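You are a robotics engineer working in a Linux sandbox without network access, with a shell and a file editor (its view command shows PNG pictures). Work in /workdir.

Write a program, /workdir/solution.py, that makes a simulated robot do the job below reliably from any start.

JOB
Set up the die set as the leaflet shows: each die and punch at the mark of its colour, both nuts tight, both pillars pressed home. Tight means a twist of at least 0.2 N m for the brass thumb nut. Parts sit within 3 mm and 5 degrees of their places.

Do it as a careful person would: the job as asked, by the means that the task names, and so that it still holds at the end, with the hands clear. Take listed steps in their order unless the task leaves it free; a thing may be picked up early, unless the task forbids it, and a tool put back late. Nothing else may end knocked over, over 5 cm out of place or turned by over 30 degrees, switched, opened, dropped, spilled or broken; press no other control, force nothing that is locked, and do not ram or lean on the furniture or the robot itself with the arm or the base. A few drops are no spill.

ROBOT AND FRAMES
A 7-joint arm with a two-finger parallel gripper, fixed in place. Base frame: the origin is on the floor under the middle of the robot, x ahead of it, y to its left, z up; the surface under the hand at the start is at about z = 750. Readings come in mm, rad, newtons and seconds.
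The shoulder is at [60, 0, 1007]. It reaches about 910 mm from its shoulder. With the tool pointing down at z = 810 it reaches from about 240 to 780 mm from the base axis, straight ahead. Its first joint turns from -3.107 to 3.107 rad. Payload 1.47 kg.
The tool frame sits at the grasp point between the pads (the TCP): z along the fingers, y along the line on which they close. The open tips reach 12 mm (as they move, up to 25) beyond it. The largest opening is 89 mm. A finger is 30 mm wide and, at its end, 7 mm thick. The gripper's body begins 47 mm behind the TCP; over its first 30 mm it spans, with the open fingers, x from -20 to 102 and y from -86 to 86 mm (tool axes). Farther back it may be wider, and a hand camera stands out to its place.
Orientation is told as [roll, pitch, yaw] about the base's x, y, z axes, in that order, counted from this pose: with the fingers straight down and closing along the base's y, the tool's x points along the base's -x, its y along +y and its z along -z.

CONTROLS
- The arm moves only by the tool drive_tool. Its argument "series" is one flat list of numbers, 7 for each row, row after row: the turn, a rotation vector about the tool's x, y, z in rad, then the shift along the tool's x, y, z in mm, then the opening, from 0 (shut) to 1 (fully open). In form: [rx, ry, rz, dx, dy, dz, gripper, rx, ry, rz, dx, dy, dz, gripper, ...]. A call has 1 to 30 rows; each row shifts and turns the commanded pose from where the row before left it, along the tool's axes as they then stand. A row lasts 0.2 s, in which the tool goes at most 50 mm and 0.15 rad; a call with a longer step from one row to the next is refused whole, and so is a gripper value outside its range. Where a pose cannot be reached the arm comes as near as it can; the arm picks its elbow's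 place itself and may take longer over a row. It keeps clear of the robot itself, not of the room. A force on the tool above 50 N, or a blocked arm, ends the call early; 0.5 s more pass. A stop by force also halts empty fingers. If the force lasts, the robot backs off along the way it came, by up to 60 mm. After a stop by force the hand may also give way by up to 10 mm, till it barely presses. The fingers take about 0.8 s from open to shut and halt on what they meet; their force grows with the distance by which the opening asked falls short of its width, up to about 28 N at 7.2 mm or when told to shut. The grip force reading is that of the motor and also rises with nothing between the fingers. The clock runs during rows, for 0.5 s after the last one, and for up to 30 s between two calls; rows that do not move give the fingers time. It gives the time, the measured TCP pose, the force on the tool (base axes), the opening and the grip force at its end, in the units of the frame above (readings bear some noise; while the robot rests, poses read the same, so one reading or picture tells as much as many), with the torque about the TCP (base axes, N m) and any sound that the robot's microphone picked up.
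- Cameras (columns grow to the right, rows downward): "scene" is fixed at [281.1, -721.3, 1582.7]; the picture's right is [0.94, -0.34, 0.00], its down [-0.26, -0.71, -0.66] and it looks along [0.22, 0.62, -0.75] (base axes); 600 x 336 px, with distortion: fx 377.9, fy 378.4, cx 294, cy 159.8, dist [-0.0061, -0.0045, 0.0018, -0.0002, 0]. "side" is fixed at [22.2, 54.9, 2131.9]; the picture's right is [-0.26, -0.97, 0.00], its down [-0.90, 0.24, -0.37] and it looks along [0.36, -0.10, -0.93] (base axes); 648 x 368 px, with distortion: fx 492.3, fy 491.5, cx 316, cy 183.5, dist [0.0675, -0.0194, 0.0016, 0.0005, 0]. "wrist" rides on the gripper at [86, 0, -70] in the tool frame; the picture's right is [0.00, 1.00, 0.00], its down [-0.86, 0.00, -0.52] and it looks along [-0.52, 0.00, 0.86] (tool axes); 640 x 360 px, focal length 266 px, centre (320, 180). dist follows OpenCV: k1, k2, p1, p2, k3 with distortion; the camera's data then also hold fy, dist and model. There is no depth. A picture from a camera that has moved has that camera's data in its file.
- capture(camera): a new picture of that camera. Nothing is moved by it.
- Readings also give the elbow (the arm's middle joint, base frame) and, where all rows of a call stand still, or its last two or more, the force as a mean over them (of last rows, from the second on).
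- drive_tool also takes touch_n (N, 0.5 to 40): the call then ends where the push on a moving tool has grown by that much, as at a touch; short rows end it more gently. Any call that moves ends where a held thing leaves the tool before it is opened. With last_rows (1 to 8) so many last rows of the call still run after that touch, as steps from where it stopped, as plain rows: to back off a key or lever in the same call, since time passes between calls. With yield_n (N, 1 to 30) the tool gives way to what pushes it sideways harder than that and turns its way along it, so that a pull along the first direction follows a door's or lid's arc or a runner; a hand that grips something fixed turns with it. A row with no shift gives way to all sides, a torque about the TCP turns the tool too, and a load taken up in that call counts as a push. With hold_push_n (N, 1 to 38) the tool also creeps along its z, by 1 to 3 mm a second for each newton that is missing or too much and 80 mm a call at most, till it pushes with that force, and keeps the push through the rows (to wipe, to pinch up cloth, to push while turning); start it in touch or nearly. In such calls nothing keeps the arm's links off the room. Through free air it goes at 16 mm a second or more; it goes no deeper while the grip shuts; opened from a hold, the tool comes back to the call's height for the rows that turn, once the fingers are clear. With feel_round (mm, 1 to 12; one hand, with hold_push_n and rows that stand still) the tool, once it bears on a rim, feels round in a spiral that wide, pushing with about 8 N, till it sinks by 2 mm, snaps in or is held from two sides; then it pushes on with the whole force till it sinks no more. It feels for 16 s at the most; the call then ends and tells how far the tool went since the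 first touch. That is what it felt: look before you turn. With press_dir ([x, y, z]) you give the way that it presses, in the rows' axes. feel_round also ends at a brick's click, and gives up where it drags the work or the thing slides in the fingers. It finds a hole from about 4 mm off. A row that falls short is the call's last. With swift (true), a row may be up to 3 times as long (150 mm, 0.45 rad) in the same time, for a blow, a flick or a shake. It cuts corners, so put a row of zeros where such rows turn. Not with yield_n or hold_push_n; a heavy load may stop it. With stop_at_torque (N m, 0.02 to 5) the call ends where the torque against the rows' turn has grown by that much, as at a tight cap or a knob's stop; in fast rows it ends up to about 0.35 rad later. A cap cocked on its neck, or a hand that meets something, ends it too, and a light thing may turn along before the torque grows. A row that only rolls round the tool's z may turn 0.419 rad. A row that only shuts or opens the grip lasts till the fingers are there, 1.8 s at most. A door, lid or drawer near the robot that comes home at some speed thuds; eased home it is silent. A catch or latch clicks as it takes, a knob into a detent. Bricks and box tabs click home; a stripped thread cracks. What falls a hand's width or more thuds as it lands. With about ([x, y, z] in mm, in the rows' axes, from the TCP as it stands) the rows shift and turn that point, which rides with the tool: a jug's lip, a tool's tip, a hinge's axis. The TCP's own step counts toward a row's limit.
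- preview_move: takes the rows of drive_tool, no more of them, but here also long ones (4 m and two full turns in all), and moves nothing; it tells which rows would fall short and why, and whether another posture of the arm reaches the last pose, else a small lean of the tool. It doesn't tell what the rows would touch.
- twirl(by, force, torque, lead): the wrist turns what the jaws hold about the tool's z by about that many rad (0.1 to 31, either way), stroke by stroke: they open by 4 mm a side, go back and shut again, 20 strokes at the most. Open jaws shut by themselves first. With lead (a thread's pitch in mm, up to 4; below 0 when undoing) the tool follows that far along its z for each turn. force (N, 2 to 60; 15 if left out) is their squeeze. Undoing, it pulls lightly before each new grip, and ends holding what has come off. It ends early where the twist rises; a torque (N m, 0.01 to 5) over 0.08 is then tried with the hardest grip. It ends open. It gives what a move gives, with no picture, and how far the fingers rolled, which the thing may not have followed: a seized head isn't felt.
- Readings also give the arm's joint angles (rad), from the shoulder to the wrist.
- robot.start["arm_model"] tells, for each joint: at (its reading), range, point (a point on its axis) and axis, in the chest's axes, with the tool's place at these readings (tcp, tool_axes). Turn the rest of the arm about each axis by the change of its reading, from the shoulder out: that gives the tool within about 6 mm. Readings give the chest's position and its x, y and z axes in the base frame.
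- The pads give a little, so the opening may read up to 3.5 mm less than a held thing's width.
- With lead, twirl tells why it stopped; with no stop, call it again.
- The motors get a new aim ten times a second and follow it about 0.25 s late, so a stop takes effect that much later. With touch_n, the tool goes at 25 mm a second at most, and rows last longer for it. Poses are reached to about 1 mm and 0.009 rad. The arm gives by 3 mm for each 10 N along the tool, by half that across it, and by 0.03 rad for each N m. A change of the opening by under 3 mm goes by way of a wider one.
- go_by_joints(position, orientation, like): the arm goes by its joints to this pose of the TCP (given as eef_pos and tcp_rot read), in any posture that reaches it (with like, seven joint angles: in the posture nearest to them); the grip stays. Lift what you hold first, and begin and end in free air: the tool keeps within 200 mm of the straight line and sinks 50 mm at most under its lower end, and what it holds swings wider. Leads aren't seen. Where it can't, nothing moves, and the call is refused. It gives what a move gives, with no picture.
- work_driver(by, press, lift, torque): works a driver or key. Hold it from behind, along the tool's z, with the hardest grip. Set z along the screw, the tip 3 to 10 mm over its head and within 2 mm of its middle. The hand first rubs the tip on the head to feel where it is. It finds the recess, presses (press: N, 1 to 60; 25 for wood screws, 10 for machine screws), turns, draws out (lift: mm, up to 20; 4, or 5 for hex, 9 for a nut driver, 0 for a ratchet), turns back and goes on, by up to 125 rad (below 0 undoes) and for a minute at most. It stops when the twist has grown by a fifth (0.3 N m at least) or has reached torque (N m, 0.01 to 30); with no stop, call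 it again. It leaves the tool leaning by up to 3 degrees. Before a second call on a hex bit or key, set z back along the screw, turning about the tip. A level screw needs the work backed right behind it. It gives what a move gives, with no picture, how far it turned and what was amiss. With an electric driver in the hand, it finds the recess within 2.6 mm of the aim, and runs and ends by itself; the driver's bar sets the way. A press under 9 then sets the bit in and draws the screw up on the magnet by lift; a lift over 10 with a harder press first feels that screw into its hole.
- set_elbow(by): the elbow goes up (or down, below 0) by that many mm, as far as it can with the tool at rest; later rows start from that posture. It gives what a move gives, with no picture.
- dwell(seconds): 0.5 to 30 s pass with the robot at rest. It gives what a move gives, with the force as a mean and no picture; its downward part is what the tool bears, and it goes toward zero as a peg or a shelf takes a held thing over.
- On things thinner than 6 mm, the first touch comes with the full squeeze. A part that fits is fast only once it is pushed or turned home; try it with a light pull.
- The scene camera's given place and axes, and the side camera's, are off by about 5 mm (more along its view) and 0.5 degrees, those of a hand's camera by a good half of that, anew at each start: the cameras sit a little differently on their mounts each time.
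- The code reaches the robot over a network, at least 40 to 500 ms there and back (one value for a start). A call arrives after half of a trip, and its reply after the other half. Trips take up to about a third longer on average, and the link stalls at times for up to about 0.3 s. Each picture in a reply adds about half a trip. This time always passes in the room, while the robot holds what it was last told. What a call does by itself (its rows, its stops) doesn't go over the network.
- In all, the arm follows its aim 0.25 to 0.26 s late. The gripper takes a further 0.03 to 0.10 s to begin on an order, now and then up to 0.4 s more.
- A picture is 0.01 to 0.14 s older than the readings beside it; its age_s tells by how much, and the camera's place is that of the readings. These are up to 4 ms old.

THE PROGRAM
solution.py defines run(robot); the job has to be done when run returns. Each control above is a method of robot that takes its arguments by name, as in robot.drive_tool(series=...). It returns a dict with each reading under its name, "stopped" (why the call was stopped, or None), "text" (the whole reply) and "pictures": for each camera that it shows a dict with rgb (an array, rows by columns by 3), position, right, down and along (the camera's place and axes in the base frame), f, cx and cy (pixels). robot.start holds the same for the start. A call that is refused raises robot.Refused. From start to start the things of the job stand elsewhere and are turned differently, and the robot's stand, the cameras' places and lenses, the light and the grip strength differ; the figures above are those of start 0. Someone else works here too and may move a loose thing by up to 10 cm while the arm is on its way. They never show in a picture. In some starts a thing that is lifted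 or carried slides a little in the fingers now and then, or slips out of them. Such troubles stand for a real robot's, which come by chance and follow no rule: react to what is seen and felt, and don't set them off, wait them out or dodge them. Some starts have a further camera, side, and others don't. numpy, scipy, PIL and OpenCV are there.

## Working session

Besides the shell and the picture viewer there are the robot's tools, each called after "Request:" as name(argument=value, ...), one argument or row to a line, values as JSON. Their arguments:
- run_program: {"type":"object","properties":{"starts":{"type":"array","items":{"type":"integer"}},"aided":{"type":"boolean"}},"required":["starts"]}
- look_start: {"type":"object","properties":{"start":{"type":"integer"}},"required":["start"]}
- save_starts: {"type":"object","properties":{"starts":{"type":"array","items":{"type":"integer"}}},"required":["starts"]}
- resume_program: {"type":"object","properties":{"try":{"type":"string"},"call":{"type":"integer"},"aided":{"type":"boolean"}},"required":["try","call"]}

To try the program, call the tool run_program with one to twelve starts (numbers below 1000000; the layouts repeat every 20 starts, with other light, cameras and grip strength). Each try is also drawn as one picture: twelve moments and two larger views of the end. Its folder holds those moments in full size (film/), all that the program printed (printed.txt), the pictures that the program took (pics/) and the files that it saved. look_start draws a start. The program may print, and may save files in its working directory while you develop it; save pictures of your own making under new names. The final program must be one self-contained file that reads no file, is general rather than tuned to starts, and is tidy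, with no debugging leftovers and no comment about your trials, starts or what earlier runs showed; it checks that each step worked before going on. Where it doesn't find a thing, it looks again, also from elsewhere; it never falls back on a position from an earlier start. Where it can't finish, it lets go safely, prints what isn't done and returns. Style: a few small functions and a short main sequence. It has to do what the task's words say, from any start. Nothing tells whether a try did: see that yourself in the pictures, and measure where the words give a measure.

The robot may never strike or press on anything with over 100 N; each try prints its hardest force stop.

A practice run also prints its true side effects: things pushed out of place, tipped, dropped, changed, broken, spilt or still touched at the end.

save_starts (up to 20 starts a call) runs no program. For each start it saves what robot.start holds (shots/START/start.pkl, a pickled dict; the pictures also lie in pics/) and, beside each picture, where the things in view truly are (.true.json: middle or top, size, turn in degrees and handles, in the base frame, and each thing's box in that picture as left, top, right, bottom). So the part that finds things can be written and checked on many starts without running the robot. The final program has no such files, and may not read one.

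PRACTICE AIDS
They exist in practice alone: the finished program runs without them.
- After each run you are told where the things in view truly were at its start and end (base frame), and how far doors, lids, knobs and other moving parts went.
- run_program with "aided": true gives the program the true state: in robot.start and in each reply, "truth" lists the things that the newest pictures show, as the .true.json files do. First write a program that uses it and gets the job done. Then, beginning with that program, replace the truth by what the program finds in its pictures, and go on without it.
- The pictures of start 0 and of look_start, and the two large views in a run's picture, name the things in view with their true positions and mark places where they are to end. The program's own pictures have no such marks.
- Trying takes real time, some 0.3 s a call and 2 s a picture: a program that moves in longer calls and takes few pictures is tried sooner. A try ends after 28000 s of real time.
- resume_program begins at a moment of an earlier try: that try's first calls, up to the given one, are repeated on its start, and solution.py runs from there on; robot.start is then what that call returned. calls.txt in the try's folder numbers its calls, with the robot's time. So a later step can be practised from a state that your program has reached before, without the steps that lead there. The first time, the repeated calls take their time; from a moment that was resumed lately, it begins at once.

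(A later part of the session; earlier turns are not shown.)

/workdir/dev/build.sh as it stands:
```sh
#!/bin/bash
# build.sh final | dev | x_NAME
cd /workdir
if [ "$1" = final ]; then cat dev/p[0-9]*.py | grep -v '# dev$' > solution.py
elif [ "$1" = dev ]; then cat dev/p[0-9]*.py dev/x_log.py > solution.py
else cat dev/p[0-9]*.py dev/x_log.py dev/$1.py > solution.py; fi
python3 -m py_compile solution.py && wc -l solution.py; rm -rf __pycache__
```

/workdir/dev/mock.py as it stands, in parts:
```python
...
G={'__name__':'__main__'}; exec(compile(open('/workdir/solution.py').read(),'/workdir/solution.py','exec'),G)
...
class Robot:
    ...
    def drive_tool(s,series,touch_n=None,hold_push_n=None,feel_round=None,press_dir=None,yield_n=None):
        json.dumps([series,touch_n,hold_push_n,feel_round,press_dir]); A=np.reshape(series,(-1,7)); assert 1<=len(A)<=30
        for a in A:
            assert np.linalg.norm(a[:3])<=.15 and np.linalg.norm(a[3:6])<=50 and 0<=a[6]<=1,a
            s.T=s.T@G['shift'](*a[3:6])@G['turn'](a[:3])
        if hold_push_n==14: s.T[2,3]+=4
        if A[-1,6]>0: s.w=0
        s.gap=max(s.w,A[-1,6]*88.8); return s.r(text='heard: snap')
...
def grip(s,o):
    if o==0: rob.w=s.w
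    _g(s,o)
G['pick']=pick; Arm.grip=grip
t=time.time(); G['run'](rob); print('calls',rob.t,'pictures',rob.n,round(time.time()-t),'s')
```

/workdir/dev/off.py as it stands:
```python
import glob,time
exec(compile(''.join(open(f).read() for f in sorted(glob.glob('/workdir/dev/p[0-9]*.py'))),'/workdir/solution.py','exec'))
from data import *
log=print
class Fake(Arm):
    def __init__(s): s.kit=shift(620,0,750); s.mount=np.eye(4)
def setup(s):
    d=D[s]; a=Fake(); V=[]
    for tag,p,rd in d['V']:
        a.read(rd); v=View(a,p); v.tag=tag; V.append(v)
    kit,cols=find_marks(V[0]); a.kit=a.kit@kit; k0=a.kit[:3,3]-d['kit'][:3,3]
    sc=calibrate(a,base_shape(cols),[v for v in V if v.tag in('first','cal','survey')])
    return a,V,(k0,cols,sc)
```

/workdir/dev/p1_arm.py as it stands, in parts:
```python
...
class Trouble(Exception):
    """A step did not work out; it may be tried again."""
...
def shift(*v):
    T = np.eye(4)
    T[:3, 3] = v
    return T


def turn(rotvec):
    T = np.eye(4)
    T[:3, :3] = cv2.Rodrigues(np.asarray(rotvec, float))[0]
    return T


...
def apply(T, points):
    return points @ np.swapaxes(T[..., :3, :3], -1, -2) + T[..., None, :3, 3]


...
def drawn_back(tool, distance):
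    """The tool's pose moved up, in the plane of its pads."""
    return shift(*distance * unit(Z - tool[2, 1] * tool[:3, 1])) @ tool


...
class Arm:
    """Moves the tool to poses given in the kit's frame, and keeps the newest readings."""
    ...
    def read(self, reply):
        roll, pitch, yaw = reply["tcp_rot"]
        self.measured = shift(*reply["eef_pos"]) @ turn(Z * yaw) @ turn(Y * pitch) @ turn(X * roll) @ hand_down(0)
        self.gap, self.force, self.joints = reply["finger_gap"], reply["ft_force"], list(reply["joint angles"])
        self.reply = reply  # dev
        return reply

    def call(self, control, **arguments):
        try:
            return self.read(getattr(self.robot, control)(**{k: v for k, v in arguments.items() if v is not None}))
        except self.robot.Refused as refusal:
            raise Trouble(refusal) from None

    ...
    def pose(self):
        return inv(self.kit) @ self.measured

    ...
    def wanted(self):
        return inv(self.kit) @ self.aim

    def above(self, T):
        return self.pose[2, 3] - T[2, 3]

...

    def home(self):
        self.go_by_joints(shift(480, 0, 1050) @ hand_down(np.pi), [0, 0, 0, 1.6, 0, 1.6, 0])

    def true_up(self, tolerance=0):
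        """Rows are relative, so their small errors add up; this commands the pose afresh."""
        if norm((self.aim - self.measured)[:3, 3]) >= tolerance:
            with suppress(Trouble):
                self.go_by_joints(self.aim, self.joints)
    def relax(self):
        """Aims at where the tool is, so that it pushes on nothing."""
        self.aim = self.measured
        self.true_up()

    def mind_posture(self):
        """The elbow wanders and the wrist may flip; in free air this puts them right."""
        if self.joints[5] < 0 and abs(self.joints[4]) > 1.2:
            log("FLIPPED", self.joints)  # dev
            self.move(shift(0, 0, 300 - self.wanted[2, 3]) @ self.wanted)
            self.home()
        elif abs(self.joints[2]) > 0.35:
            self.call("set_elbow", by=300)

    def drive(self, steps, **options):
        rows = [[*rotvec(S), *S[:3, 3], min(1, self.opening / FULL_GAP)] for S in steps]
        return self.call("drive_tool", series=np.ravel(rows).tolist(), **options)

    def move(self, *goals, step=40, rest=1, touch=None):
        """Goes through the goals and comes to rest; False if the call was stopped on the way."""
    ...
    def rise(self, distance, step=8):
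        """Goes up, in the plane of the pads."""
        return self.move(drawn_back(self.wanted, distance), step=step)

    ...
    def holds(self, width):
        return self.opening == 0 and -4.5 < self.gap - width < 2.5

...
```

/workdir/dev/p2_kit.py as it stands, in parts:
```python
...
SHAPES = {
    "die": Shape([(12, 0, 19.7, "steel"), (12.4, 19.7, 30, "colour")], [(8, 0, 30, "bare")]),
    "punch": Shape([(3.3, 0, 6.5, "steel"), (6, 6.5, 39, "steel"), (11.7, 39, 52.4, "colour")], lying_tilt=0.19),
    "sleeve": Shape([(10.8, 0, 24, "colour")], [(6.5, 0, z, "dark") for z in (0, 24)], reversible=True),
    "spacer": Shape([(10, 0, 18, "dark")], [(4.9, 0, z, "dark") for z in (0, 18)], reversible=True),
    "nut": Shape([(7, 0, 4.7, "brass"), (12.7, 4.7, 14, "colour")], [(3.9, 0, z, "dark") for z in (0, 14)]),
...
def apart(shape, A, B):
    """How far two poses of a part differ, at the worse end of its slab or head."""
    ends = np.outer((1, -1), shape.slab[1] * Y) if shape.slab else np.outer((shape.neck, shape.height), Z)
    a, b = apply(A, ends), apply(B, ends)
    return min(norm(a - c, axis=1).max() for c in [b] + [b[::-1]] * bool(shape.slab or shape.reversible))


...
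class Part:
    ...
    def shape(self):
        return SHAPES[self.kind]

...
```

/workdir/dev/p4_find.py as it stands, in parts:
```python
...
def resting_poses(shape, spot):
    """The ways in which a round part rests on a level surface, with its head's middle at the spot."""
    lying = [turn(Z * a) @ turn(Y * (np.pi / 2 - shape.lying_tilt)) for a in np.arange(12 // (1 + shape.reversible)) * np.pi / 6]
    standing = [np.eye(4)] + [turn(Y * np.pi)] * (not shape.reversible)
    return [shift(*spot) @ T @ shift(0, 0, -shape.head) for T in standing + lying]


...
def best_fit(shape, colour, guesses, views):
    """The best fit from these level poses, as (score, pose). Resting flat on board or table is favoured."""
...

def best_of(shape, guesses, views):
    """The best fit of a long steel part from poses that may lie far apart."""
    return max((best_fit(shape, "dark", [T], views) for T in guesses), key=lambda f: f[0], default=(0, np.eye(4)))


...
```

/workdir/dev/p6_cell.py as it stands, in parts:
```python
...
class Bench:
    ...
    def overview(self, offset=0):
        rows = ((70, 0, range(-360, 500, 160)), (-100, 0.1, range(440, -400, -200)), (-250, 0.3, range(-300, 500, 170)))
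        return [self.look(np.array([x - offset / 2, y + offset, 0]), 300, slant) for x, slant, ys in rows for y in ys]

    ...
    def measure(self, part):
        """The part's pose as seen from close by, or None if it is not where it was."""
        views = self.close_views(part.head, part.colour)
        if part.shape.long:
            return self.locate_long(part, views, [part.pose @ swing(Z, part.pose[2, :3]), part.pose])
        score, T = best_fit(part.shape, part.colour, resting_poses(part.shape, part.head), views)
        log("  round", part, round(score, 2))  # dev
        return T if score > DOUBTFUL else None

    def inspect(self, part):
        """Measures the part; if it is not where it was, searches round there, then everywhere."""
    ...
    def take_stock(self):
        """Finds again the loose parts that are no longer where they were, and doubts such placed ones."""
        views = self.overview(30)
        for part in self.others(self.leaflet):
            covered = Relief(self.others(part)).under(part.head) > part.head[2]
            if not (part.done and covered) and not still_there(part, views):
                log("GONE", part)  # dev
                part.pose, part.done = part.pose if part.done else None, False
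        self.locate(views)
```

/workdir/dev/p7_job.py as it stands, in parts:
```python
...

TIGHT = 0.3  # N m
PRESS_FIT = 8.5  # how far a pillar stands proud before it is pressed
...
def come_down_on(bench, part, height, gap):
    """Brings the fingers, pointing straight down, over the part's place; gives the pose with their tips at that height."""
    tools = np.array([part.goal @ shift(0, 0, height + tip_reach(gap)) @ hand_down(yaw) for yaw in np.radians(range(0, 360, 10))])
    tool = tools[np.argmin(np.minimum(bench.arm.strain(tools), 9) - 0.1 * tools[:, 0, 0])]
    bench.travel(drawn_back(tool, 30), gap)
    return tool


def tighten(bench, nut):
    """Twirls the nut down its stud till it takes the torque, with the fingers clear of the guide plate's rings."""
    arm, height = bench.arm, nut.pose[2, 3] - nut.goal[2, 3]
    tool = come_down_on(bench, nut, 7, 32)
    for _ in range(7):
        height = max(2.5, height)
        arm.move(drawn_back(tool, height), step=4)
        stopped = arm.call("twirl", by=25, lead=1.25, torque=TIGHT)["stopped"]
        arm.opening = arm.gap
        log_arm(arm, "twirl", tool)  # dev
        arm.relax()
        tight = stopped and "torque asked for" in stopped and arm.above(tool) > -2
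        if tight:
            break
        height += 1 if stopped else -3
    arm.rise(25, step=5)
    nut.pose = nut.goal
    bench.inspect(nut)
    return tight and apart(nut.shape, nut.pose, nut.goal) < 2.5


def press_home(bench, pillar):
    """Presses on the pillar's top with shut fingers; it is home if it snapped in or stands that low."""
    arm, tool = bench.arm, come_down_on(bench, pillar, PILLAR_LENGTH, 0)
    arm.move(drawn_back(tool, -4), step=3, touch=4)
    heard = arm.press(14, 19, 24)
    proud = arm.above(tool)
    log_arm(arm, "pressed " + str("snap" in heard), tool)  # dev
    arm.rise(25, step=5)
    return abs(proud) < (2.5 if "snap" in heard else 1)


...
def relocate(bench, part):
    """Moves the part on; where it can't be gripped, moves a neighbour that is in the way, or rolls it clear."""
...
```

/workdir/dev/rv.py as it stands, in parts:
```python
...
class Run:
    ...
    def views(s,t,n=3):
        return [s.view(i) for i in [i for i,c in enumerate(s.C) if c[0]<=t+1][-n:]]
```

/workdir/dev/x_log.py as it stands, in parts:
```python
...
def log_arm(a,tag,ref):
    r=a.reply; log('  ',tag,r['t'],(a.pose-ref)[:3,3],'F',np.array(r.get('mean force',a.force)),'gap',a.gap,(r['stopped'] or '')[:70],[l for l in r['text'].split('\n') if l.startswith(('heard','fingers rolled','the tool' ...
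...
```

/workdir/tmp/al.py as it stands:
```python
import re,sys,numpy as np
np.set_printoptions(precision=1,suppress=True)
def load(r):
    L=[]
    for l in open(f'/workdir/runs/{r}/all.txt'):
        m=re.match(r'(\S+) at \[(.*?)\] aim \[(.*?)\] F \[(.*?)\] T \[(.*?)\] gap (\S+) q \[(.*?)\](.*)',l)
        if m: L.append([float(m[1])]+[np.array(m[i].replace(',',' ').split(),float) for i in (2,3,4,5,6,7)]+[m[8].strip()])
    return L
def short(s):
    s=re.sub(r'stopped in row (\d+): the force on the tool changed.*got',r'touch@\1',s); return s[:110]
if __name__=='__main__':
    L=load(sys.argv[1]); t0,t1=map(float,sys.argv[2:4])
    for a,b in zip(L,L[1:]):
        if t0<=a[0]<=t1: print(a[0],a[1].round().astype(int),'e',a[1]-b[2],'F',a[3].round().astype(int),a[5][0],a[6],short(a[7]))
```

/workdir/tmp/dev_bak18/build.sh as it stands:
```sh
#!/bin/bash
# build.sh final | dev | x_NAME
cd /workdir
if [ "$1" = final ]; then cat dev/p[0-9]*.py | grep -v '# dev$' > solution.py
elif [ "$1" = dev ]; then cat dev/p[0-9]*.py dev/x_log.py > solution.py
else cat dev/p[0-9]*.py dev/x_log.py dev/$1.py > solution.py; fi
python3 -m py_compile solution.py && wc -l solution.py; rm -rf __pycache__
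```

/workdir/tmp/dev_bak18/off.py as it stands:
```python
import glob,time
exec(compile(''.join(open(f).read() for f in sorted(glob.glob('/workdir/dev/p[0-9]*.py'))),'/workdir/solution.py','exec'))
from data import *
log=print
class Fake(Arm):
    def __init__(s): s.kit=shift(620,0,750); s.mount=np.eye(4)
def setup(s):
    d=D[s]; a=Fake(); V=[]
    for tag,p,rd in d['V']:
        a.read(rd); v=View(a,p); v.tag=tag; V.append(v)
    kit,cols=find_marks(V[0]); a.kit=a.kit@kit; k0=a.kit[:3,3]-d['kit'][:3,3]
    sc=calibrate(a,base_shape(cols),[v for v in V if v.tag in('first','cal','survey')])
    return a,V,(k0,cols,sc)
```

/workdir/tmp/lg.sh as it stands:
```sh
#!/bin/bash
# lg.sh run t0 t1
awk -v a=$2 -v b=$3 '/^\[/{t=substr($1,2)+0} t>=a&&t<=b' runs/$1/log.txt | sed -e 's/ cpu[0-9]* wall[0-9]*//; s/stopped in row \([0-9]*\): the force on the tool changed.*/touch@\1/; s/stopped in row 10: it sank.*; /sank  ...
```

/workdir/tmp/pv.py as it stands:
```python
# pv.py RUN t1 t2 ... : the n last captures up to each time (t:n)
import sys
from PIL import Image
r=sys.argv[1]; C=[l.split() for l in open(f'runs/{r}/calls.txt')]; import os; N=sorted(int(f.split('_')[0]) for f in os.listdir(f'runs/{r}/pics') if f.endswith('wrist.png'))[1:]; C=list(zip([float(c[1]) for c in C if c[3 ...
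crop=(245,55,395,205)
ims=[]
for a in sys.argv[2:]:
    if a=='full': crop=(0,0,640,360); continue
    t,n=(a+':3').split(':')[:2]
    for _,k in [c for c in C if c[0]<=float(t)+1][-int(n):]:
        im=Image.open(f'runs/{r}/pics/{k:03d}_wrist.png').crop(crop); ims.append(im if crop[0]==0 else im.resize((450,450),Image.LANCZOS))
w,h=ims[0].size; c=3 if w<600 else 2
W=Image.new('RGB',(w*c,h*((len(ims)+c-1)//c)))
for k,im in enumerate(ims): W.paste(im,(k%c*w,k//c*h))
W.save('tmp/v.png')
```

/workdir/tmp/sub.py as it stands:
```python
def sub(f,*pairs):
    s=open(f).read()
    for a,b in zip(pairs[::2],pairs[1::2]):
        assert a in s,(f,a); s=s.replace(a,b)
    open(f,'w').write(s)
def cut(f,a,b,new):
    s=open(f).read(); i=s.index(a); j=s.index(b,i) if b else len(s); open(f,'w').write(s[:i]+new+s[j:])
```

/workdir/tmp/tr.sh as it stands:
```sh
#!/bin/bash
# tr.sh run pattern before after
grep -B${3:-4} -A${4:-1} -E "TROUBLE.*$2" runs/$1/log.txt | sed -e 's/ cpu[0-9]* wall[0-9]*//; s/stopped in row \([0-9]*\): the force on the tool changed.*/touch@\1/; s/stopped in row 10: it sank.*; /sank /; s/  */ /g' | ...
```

View /workdir/tmp/v.png

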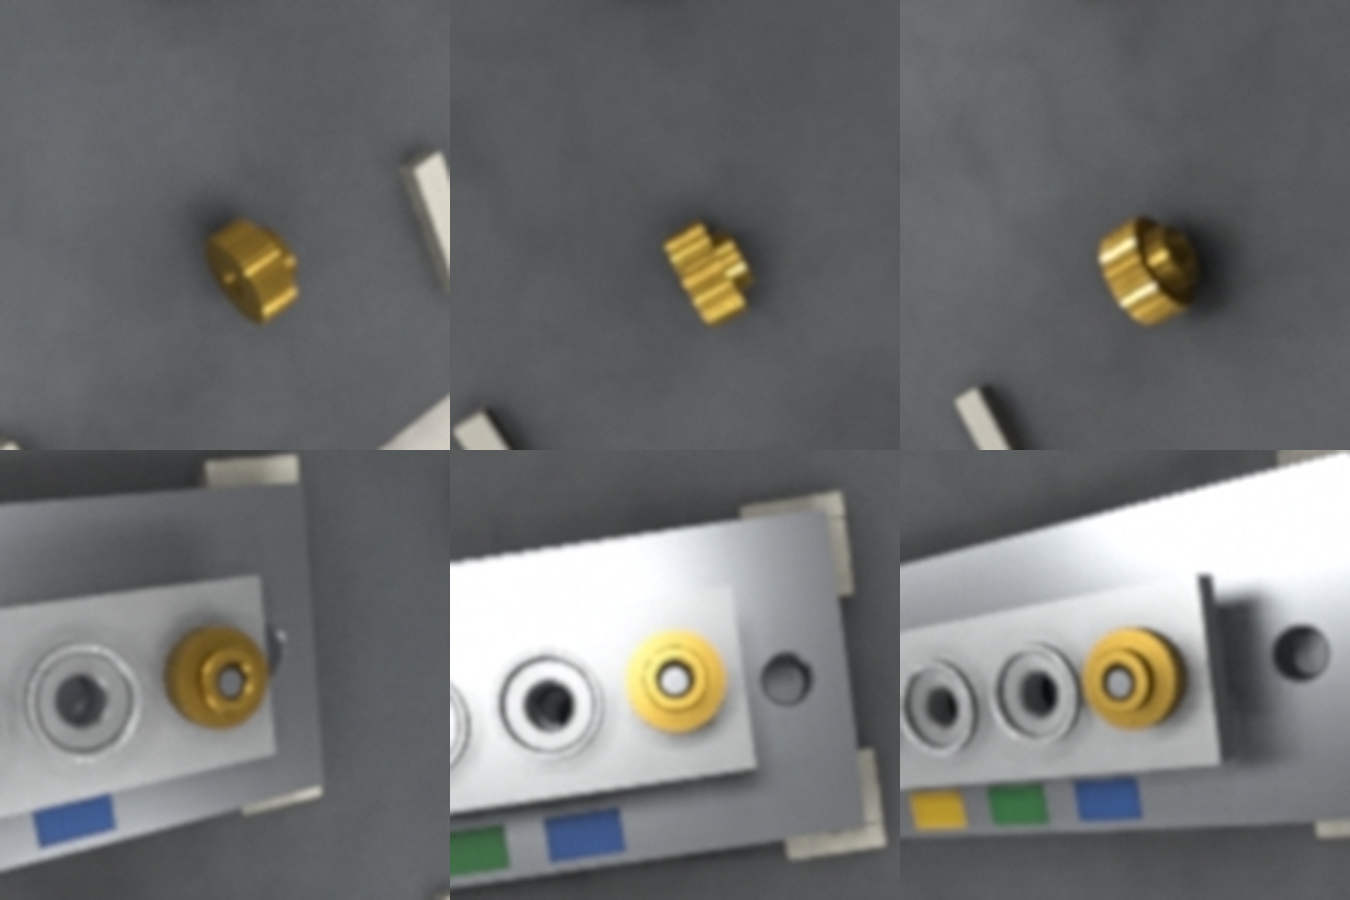

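```bash
cd /workdir && cat > tmp/t22.py <<'E'
import sys,re; sys.path.insert(0,'dev')
from rv import *
R=Run('021_start62'); S=SHAPES['nut']
for t,spot in ((782,(-100,-292,25)),(831,(0,-89,77))):
    V=R.views(t); spot=np.array(spot,float)
    for i in range(3):
        s,T=best_fit(S,'yellow',resting_poses(S,spot),V); spot=apply(T,S.head*Z)[0]; print(t,round(s,2),spot,T[:3,2])
    print([round(float(best_fit(S,'yellow',[G],V)[0]),2) for G in resting_poses(S,spot)])
E
OMP_NUM_THREADS=1 python3 tmp/t22.py; for k in die punch sleeve spacer nut; do echo -n "$k: "; grep -h -E "^  round .*$k" runs/021*/log.txt | awk '{print $NF}' | sort -n | head -22 | tr '\n' ' '; echo; done;  grep -h -E "^  bar (guide|stri)" runs/021*/log.txt | awk '{print $NF $2}' | sort -n | head -12 | tr '\n' ' '
cat > dev/x_tw.py <<'E'

def run(robot):
    a=Arm(robot); a.kit=shift(662,-95,750)
    def p(t): print(t,a.reply['t'],a.pose[:3,3],a.force,a.reply['ft_torque'],a.gap,a.reply['gripper_force'],round(a.joints[6],2),a.reply['stopped'],a.reply.get('fingers rolled'))
    p('start')
    def unwind(): a.drive([turn(Z*-a.joints[6]/10)]*10); a.relax(); p('unwound')
    unwind()
    for i in range(3):
        a.grip(0); p('grip')
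        for k in range(3):
            a.drive([turn(Z*0.1)]*6); p('turn')
        a.grip(36); unwind()
    for kw in (dict(force=60,torque=.3),dict(torque=.25),dict(force=60,torque=.25)):
        a.call('twirl',by=6,lead=1.25,**kw); a.opening=a.gap; p(kw); unwind()
E
dev/build.sh x_tw
```

```text
782 0.56 [-111.  -288.9   25.6] [ 0.2 -1.   0.1]
782 0.8 [-111.4 -287.5   25.3] [-0.  1. -0.]
782 0.8 [-111.4 -287.4   24.9] [-0.  1.  0.]
[0.5, 0.39, 0.43, 0.71, 0.8, 0.8, 0.8, 0.8, 0.4, 0.57, 0.63, 0.63, 0.63, 0.6]
831 0.64 [  0.6 -88.2  71.8] [0. 0. 1.]
831 0.64 [  0.6 -88.1  71.8] [0. 0. 1.]
831 0.64 [  0.6 -88.2  71.8] [0. 0. 1.]
[0.64, 0.63, 0.64, 0.47, 0.47, 0.52, 0.61, 0.6, 0.6, 0.56, 0.48, 0.47, 0.55, 0.59]
die: 0.04 0.05 0.05 0.62 0.64 0.66 0.68 0.7 0.71 0.72 0.72 0.73 0.74 0.74 0.74 0.75 0.75 0.75 0.75 0.75 0.76 0.76 
punch: 0.23 0.58 0.62 0.62 0.66 0.67 0.67 0.67 0.68 0.68 0.68 0.68 0.7 0.7 0.72 0.72 0.72 0.73 0.73 0.74 0.75 0.75 
sleeve: 0 0 0.71 0.71 0.71 0.72 0.72 0.72 0.72 0.73 0.73 0.73 0.73 0.73 0.73 0.73 0.74 0.74 0.74 0.74 0.74 0.74 
spacer: 0.11 0.6 0.61 0.62 0.64 0.64 0.65 0.65 0.68 0.68 0.68 0.7 0.7 0.72 0.75 0.77 0.77 0.78 0.78 0.78 0.78 0.78 
nut: 0 0.58 0.61 0.63 0.66 0.68 0.69 0.71 0.72 0.72 0.72 0.72 0.74 0.74 0.74 0.75 0.76 0.77 0.77 0.77 0.78 0.8 
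0.56guide 0.57guide 0.62striker 0.62striker 0.65guide 0.65striker 0.66guide 0.66guide 0.67striker 0.68guide 0.68guide 0.69guide 1297 solution.py
```

Request:
resume_program(
  try="021_start64",
  call=374,
)

```text
start 64: the program ran to its end; ended at 984 s after 32 calls; force stops 0; side effects: none; picture: runs/022_start64/film.png
truly, at the start (base frame, mm): red die middle [582.0, 230.0, 777.0], turned -50.0 degrees; stripper sleeve middle [450.0, 126.0, 762.0], turned -65.0 degrees; red punch middle [784.0, 184.0, 776.0], turned -108.0 degrees; yellow die middle [576.0, 6.0, 777.0], turned 32.0 degrees; stripper sleeve middle [581.0, 145.0, 774.0], turned 56.0 degrees; yellow punch middle [756.0, 265.0, 788.0], turned -17.0 degrees; green die middle [489.0, 274.0, 777.0], turned 0.0 degrees; stripper sleeve middle [457.0, 328.0, 762.0], turned 22.0 degrees; green punch middle [689.0, 76.0, 788.0], turned -154.0 degrees; blue die middle [507.0, 155.0, 777.0], turned 129.0 degrees; stripper sleeve middle [616.0, 82.0, 774.0], turned -148.0 degrees; blue punch middle [735.0, 221.0, 788.0], turned 20.0 degrees; guide plate middle [524.0, -377.0, 778.0], turned -90.0 degrees; spacer ring middle [525.0, -69.0, 771.0], turned -166.0 degrees; spacer ring middle [736.0, -215.0, 771.0], turned -104.0 degrees; striker plate middle [429.0, -97.0, 777.0], turned 81.0 degrees
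truly, at the end (base frame, mm): red die middle [663.0, -41.0, 783.0], turned -111.0 degrees; stripper sleeve middle [450.0, 126.0, 762.0], turned -65.0 degrees; red punch middle [784.0, 184.0, 776.0], turned -108.0 degrees; yellow die middle [662.0, -77.0, 783.0], turned -47.0 degrees; stripper sleeve middle [581.0, 145.0, 774.0], turned 56.0 degrees; yellow punch middle [756.0, 265.0, 788.0], turned -17.0 degrees; green die middle [663.0, -113.0, 783.0], turned -78.0 degrees; stripper sleeve middle [457.0, 328.0, 762.0], turned 22.0 degrees; green punch middle [689.0, 76.0, 788.0], turned -154.0 degrees; blue die middle [662.0, -149.0, 783.0], turned 44.0 degrees; stripper sleeve middle [616.0, 82.0, 774.0], turned -148.0 degrees; blue punch middle [735.0, 221.0, 788.0], turned 20.0 degrees; guide plate middle [662.0, -95.0, 812.0], turned -90.0 degrees; spacer ring middle [662.0, -6.0, 795.0], turned 114.0 degrees; spacer ring middle [662.0, -183.0, 795.0], turned 167.0 degrees; striker plate middle [429.0, -97.0, 777.0], turned 81.0 degrees
start 868.6 [ 0.8 87.8 98.7] [-0.6, 0.9, 0.0] [0.0, -0.02, -0.02] 40.0 0.1 2.91 None None
unwound 872.4 [ 0.3 88.7 98.4] [0.1, 0.2, 0.4] [0.01, 0.01, 0.02] 40.0 0.0 0.21 None None
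grip 873.9 [ 0.  87.7 98.7] [-0.9, -1.5, 0.1] [-0.02, 0.02, -0.02] 25.8 21.4 0.21 None None
turn 875.9 [-0.4 88.2 98.4] [-1.0, -3.0, 0.3] [-0.03, 0.03, 0.08] 26.1 21.1 0.78 None None
turn 877.8 [-0.1 89.1 98.4] [-1.2, -0.9, -0.5] [-0.01, 0.05, 0.09] 26.1 20.9 1.33 None None
turn 879.8 [ 0.2 88.8 98.6] [2.8, -0.1, -0.2] [-0.03, -0.01, 0.08] 25.4 20.0 1.89 None None
unwound 884.9 [ 0.4 88.6 99.5] [0.1, 0.2, 0.7] [0.01, -0.02, 0.0] 35.9 0.0 0.13 None None
grip 886.3 [ 0.7 87.8 99.7] [-0.8, -2.6, 0.4] [-0.08, 0.04, -0.01] 25.1 21.2 0.13 None None
turn 888.3 [ 0.  88.1 99.6] [-0.3, -3.8, 0.5] [-0.08, 0.02, 0.18] 25.5 20.3 0.68 None None
turn 890.2 [-0.4 89.5 99.6] [-2.2, -1.7, 0.1] [-0.07, 0.01, 0.1] 25.8 21.0 1.24 None None
turn 892.2 [ 0.6 88.8 99.8] [-2.4, 1.2, 0.1] [0.03, 0.04, 0.11] 25.8 20.8 1.8 None None
unwound 897.4 [ 1.4 89.2 99.7] [-0.3, 0.2, 0.0] [-0.01, -0.02, -0.01] 36.2 0.0 0.13 None None
grip 899.0 [  2.   87.8 100. ] [-0.1, -2.9, -0.1] [-0.07, -0.03, 0.04] 25.1 20.5 0.13 None None
turn 900.9 [ 1.3 86.9 99.6] [-1.6, -4.3, -0.3] [-0.17, 0.05, 0.18] 25.7 21.1 0.69 None None
turn 902.9 [-0.1 88.7 99.4] [-2.7, -2.5, 0.6] [-0.05, 0.1, 0.17] 26.0 20.9 1.24 None None
turn 904.8 [  1.1  90.4 100. ] [-1.7, 1.5, -0.9] [-0.01, 0.02, 0.12] 26.0 20.4 1.8 None None
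unwound 909.9 [  1.5  89.3 100.2] [-0.6, 1.2, 0.4] [0.02, -0.02, -0.03] 36.0 0.0 0.13 None None
{'force': 60, 'torque': 0.3} 932.9 [ -0.7  87.8 100.7] [-0.6, -0.2, -1.3] [0.0, 0.01, -0.03] 38.7 0.1 2.77 None 6.004
unwound 936.6 [ -2.   87.9 100. ] [-0.5, 0.2, 0.7] [0.02, -0.01, -0.03] 38.7 0.1 0.21 None None
{'torque': 0.25} 962.8 [ 0.3 88.2 99.9] [-0.2, 0.1, -0.4] [-0.01, 0.03, 0.01] 38.7 0.0 -0.38 the twist at the wrist rose to the torque asked for 3.438
unwound 966.5 [ 0.3 88.7 99.8] [-0.4, 0.4, -0.1] [-0.04, 0.01, 0.0] 38.7 0.1 -0.03 None None
{'force': 60, 'torque': 0.25} 979.6 [ 0.6 88.2 99.8] [0.8, -0.5, 0.0] [-0.04, -0.03, 0.0] 38.6 0.0 0.16 the twist at the wrist rose to the torque asked for 0.035
unwound 983.4 [-0.3 87.9 99.8] [0.4, 0.4, 0.1] [-0.01, 0.0, 0.0] 38.6 0.0 0.01 None None
```

```bash
cd /workdir && tmp/tr.sh 021_start66 'red punch' 4 5 | grep -v '^ trouble' | cut -c1-120; echo; tmp/tr.sh 021_start73 striker 7 9 | cut -c1-130; echo; tmp/tr.sh 021_start78 guide 3 8 | cut -c1-120; grep -c -E 'roll |FLIP' runs/021*/log.txt | tr '\n' ' '
```

```text
 round red punch 0.76
[1901s p144] red punch inspect [ 4.6 237.2 16.6] tilt 79
 plan 14.1 w 52.4 pitch 90.0 lean 11.0 11.0 to [-120. 225.7 16.6] 0.2
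 at take 1913.7 [-0.4 -0.4 -0. ] F [ 0.1 -0.4 -0.3] gap 59.4 
TROUBLE red punch the grip missed
 round red punch 0.58
[1936s p147] red punch inspect [ 44.1 217.9 4.4] tilt 60
 plan 5.8 w 23.4 pitch 50.0 lean 10.0 50.0 to [ 0. 54. 51.] 1.0
 at take 1947.8 [ 0.2 -0.3 2.4] F [0. 0.5 0.3] gap 30.7 touch@10
TROUBLE red punch the grip missed
 round red punch 0.8
[2068s p166] red punch inspect [ -5.7 248.7 16.6] tilt 79
 plan 15.0 w 12 pitch 90.0 lean 11.0 11.0 to [-120. 235.7 16.6] 0.2
 at take 2083.9 [ 0. -1.7 -0.9] F [ 1.3 -0.3 0.8] gap 18.9 

[2148s p179] striker plate inspect [-137.9 0.1 19.9] tilt 0
 plan 0.4 w 44 pitch 0.0 lean 0.0 0.0 to [ 0. 0. 104.] 1.0
 at take 2164.0 [-1.5 -0.1 0.3] F [0.4 0.7 0.3] gap 50.6 
 down 2181.6 [0.4 0.1 7.4] F [-0.4 -0.2 -1.7] gap 44.0 touch@9
 pushed 2185.0 [ 0.3 -0. 7.3] F [ 0.6 -0.1 -2.7] gap 44.0 
 felt 2202.9 [-0.3 -0.4 7.3] F [ 0.9 0. -1.3] gap 44.0 
 felt 2220.9 [-0.1 0.1 7.1] F [ 2.1 -0.9 -1.3] gap 44.0 
TROUBLE striker plate it would not go in
 trouble 2237.9 [-138.1 0.2 50.3] F [-1.4 0.1 -2.1] gap 44.0 touch@13
 bar striker plate 0.62
[2258s p182] striker plate inspect [-138. -0.2 19.8] tilt 0
 plan 0.4 w 44 pitch 0.0 lean 0.0 0.0 to [ 0. 0. 104.] 1.0
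 at take 2272.5 [0.8 0. 0.7] F [0.9 0.7 0.1] gap 51.3 
 down 2285.2 [ 0.4 -0.2 -0.2] F [ 0.5 1. -3.3] gap 44.1 touch@12
 bar striker plate 0.7
[2306s p185] striker plate inspect [ 0.2 -0.1 103.2] tilt 0

[869s p75] guide plate inspect [-137.9 -281.8 20.1] tilt 0
 plan 0.4 w 48 pitch 0.0 lean 0.0 0.0 to [ 0. 0. 54.] 1.0
 at take 887.0 [-0. 0.6 0.5] F [0.6 0.4 0.5] gap 54.9 
TROUBLE guide plate stopped in row 14: the held thing left the tool; the commanded pose is now the measured one
 trouble 895.6 [ -53.2 -105.9 125.1] F [ 0.2 0. -0.2] gap 0.1 
 bar guide plate 0.79
[920s p78] guide plate inspect [ -95.1 -195.6 16.4] tilt 10
 plan 1.6 w 48 pitch 0.0 lean 10.0 0.0 to [-0. 0. 54.] 1.0
 at take 938.6 [ 0.9 -0.5 -0.7] F [ 0.7 -0.2 1. ] gap 54.8 
 down 955.8 [0.4 0.3 0.2] F [-0.8 0.3 -2.2] gap 47.8 touch@14
 bar guide plate 0.79
[985s p81] guide plate inspect [ 0.5 -0.4 53.8] tilt 0
runs/021_start60/log.txt:0 runs/021_start62/log.txt:0 runs/021_start64/log.txt:0 runs/021_start66/log.txt:0 runs/021_start67/log.txt:0 runs/021_start68/log.txt:0 runs/021_start70/log.txt:0 runs/021_start73/log.txt:0 runs/021_start78/log.txt:0 runs/021_start79/log.txt:0 
```

```bash
cd /workdir && python3 tmp/al.py 021_start66 1913 1919 | cut -c1-70; python3 tmp/al.py 021_start66 1947 1952 | cut -c1-70; tmp/lg.sh 021_start66 2060 2200 | cut -c1-110; grep -h -B0 -E 'plan.* w (52.4|30|24|18|14.0|12|6.6) ' runs/021*/log.txt runs/018*/log.txt | cut -c1-90; python3 tmp/pv.py 021_start66 1901:3 1936:3
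```

```text
1913.7 [ -5 215  43] e [-0.4 -0.4  0. ] F [0 0 0] 59.4 [ 0.3  0.7  0. 
1915.6 [ -4 214  49] e [ 0.5 -0.9  5.6] F [-3 -2  7] 45.0 [ 0.3  0.7  
1918.1 [ -3 214  50] e [ 0.9 -1.4  6.5] F [-1  0  3] 59.0 [ 0.3  0.7  
1947.8 [ -8 202  49] e [ 0.2 -0.3  0.1] F [0 0 0] 30.7 [ 0.2  0.6  0.1
1949.6 [-10 201  51] e [-1.3 -1.4  2.1] F [-6 -1  5] 16.4 [ 0.2  0.6  
1951.9 [-11 200  51] e [-2.3 -2.3  2.7] F [0 0 0] 30.8 [ 0.2  0.6  0.1
[2068s p166] red punch inspect [ -5.7 248.7 16.6] tilt 79
 plan 15.0 w 12 pitch 90.0 lean 11.0 11.0 to [-120. 235.7 16.6] 0.2
 at take 2083.9 [ 0. -1.7 -0.9] F [ 1.3 -0.3 0.8] gap 18.9 
 down 2097.4 [-0.5 1.1 0.1] F [0. 0.8 0.4] gap 11.6 touch@8
 round red punch 0.83
[2121s p169] red punch inspect [-122.3 236.6 16.6] tilt 79
 plan 3.5 w 23.4 pitch 25.0 lean 54.0 25.0 to [ 0. 54. 51.] 1.0
 at take 2133.9 [-0.3 -1.2 -0.1] F [ 0. 0.9 -0.3] gap 30.1 
 down 2151.8 [ 0.5 -0.3 7. ] F [-2.5 -1. 0.2] gap 23.5 touch@19
 pushed 2155.8 [ 0.2 -0.4 7. ] F [-1.3 -1.3 1.2] gap 23.5 
 felt 2160.8 [ 0.1 -0.7 -0.2] F [-0.5 0.6 -0.2] gap 23.5 
 round red punch 0.77
[2187s p172] red punch inspect [ 0.3 53. 50.6] tilt 0
 round yellow punch 0.84
  plan 14.1 w 52.4 pitch 90.0 lean 11.0 11.0 to [-120.   225.7   16.6] 0.2
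--
  plan 15.0 w 12 pitch 90.0 lean 11.0 11.0 to [-120.   235.7   16.6] 0.2
--
  plan 16.9 w 12 pitch 100.0 lean 21.0 21.0 to [-120.   335.7   16.6] 0.2
--
  plan 16.0 w 12 pitch 100.0 lean 21.0 21.0 to [-120.   335.7   16.6] 0.2
--
  plan 17.2 w 52.4 pitch 90.0 lean 11.0 11.0 to [-120.   225.7   16.6] 0.2
--
  plan 15.1 w 12 pitch 85.0 lean 12.0 6.0 to [-120.   285.7   16.6] 0.2
--
  plan 12.6 w 18 pitch 90.0 lean 30.0 0.0 to [-120.   249.    22.2] 0.0
--
  plan 11.7 w 30 pitch 90.0 lean 0.0 0.0 to [-120.   185.    24.6] 0.0
```

View /workdir/tmp/v.png

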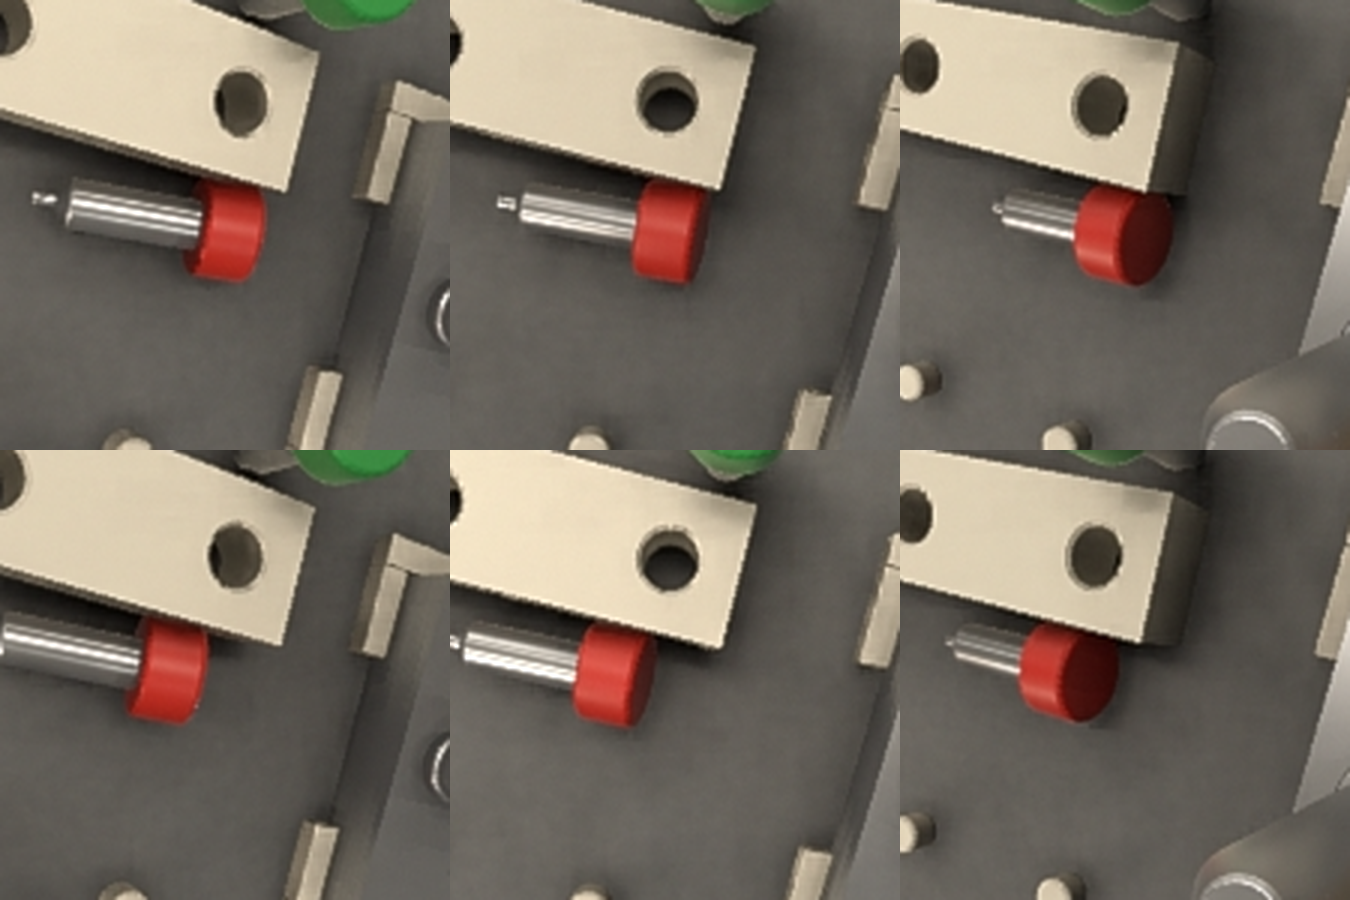

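```bash
cd /workdir && python3 - <<'E'
exec(open('tmp/sub.py').read())
f='dev/p1_arm.py'
sub(f,'''    def home(self):
''','''    def home(self):
        """Goes up, and from there to the middle of every joint's range."""
        with suppress(Trouble):
            self.move(shift(0, 0, max(0, 260 - self.wanted[2, 3])) @ self.wanted)
        if self.pose[2, 3] < 170:
            raise Trouble("the arm can't rise")
''','''            self.move(shift(0, 0, 300 - self.wanted[2, 3]) @ self.wanted)
''','',
'''    def drive(self''','''    def unwind(self):
        """Rolls the hand back to the middle of the wrist's range."""
        self.drive([turn(-self.joints[6] / 10 * Z)] * 10)
        self.relax()

    def drive(self''',
"-4.5 < self.gap - width < 2.5","-max(4.5, width / 6) < self.gap - width < 2.5")
f='dev/p6_cell.py'
sub(f,'''        score, T = best_fit(part.shape, part.colour, resting_poses(part.shape, part.head), views)
''','''        score, T = fit_round(part.shape, part.colour, part.head, views)
''','''        views = self.overview(30)
''','''        self.arm.home()
        views = self.overview(30)
''')
sub('dev/p4_find.py','def best_of(shape','''def fit_round(shape, colour, spot, views):
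    """The best fit of a round part near the spot; which way it points is told only from right at its place."""
    found = []
    while len(found) < 3:
        found.append(best_fit(shape, colour, resting_poses(shape, spot), views))
        last, spot = spot, apply(found[-1][1], shape.head * Z)[0]
        if norm(spot - last) < 2:
            break
    return max(found, key=lambda f: f[0])


def best_of(shape''')
f='dev/p7_job.py'
cut(f,'def tighten','def press_home','''def twirl_down(arm, tool, height):
    """Twirls till the nut takes the torque, with the fingers clear of the guide plate's rings."""
    for torque in TORQUES:
        stopped = arm.call("twirl", by=25, lead=1.25, torque=torque)["stopped"] or ""
        log_arm(arm, f"twirl {torque}", tool)  # dev
        arm.opening, clear = arm.gap, arm.above(tool) > -2
        arm.unwind()
        if clear and "torque asked for" in stopped:
            return True
        height = max(2.5, height - 3) if clear else height + 1
        arm.mind_posture()
        arm.move(drawn_back(tool, height), step=4)
    return False


def tighten(bench, nut):
    """Runs the nut down its stud, and looks whether it is seated. One that proves to be hub up is taken off."""
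    arm, height = bench.arm, max(2.5, nut.pose[2, 3] - nut.goal[2, 3])
    tool = come_down_on(bench, nut, 7, 32)
    arm.move(drawn_back(tool, height), step=4, touch=5)
    arm.grip(0)
    if arm.holds(nut.shape.width):
        tight, nut.pose = twirl_down(arm, tool, height), nut.goal
        arm.rise(25, step=5)
        bench.inspect(nut)
        return tight and apart(nut.shape, nut.pose, nut.goal) < 2.5
    arm.grip(32)
    nut.pose = nut.goal @ shift(0, 0, nut.shape.height) @ turn(X * np.pi)
    relocate(bench, nut)
    return False


''')
sub(f,"TIGHT = 0.3  # N m","TORQUES = (0.3, 0.3, 0.3, 0.27, 0.25, 0.25, 0.23)  # N m; less is asked once a weak grip has done its utmost")
sub('dev/mock.py',"G['pick']=pick;","_c=G['come_down_on']\ndef cdo(b,part,*a): b.arm.w=25.4; return _c(b,part,*a)\nG['come_down_on']=cdo\nG['pick']=pick;","np.linalg.norm(a[:3])<=.15","(np.linalg.norm(a[:3])<=.15 or abs(a[[0,1,3,4,5]]).max()<1e-9)")
E
dev/build.sh dev;  OMP_NUM_THREADS=1 timeout 570 python3 dev/mock.py
```

```text
1315 solution.py
yellow die: the grip missed
yellow die: the grip missed
The die set is put together.
calls 571 pictures 95 129 s
```

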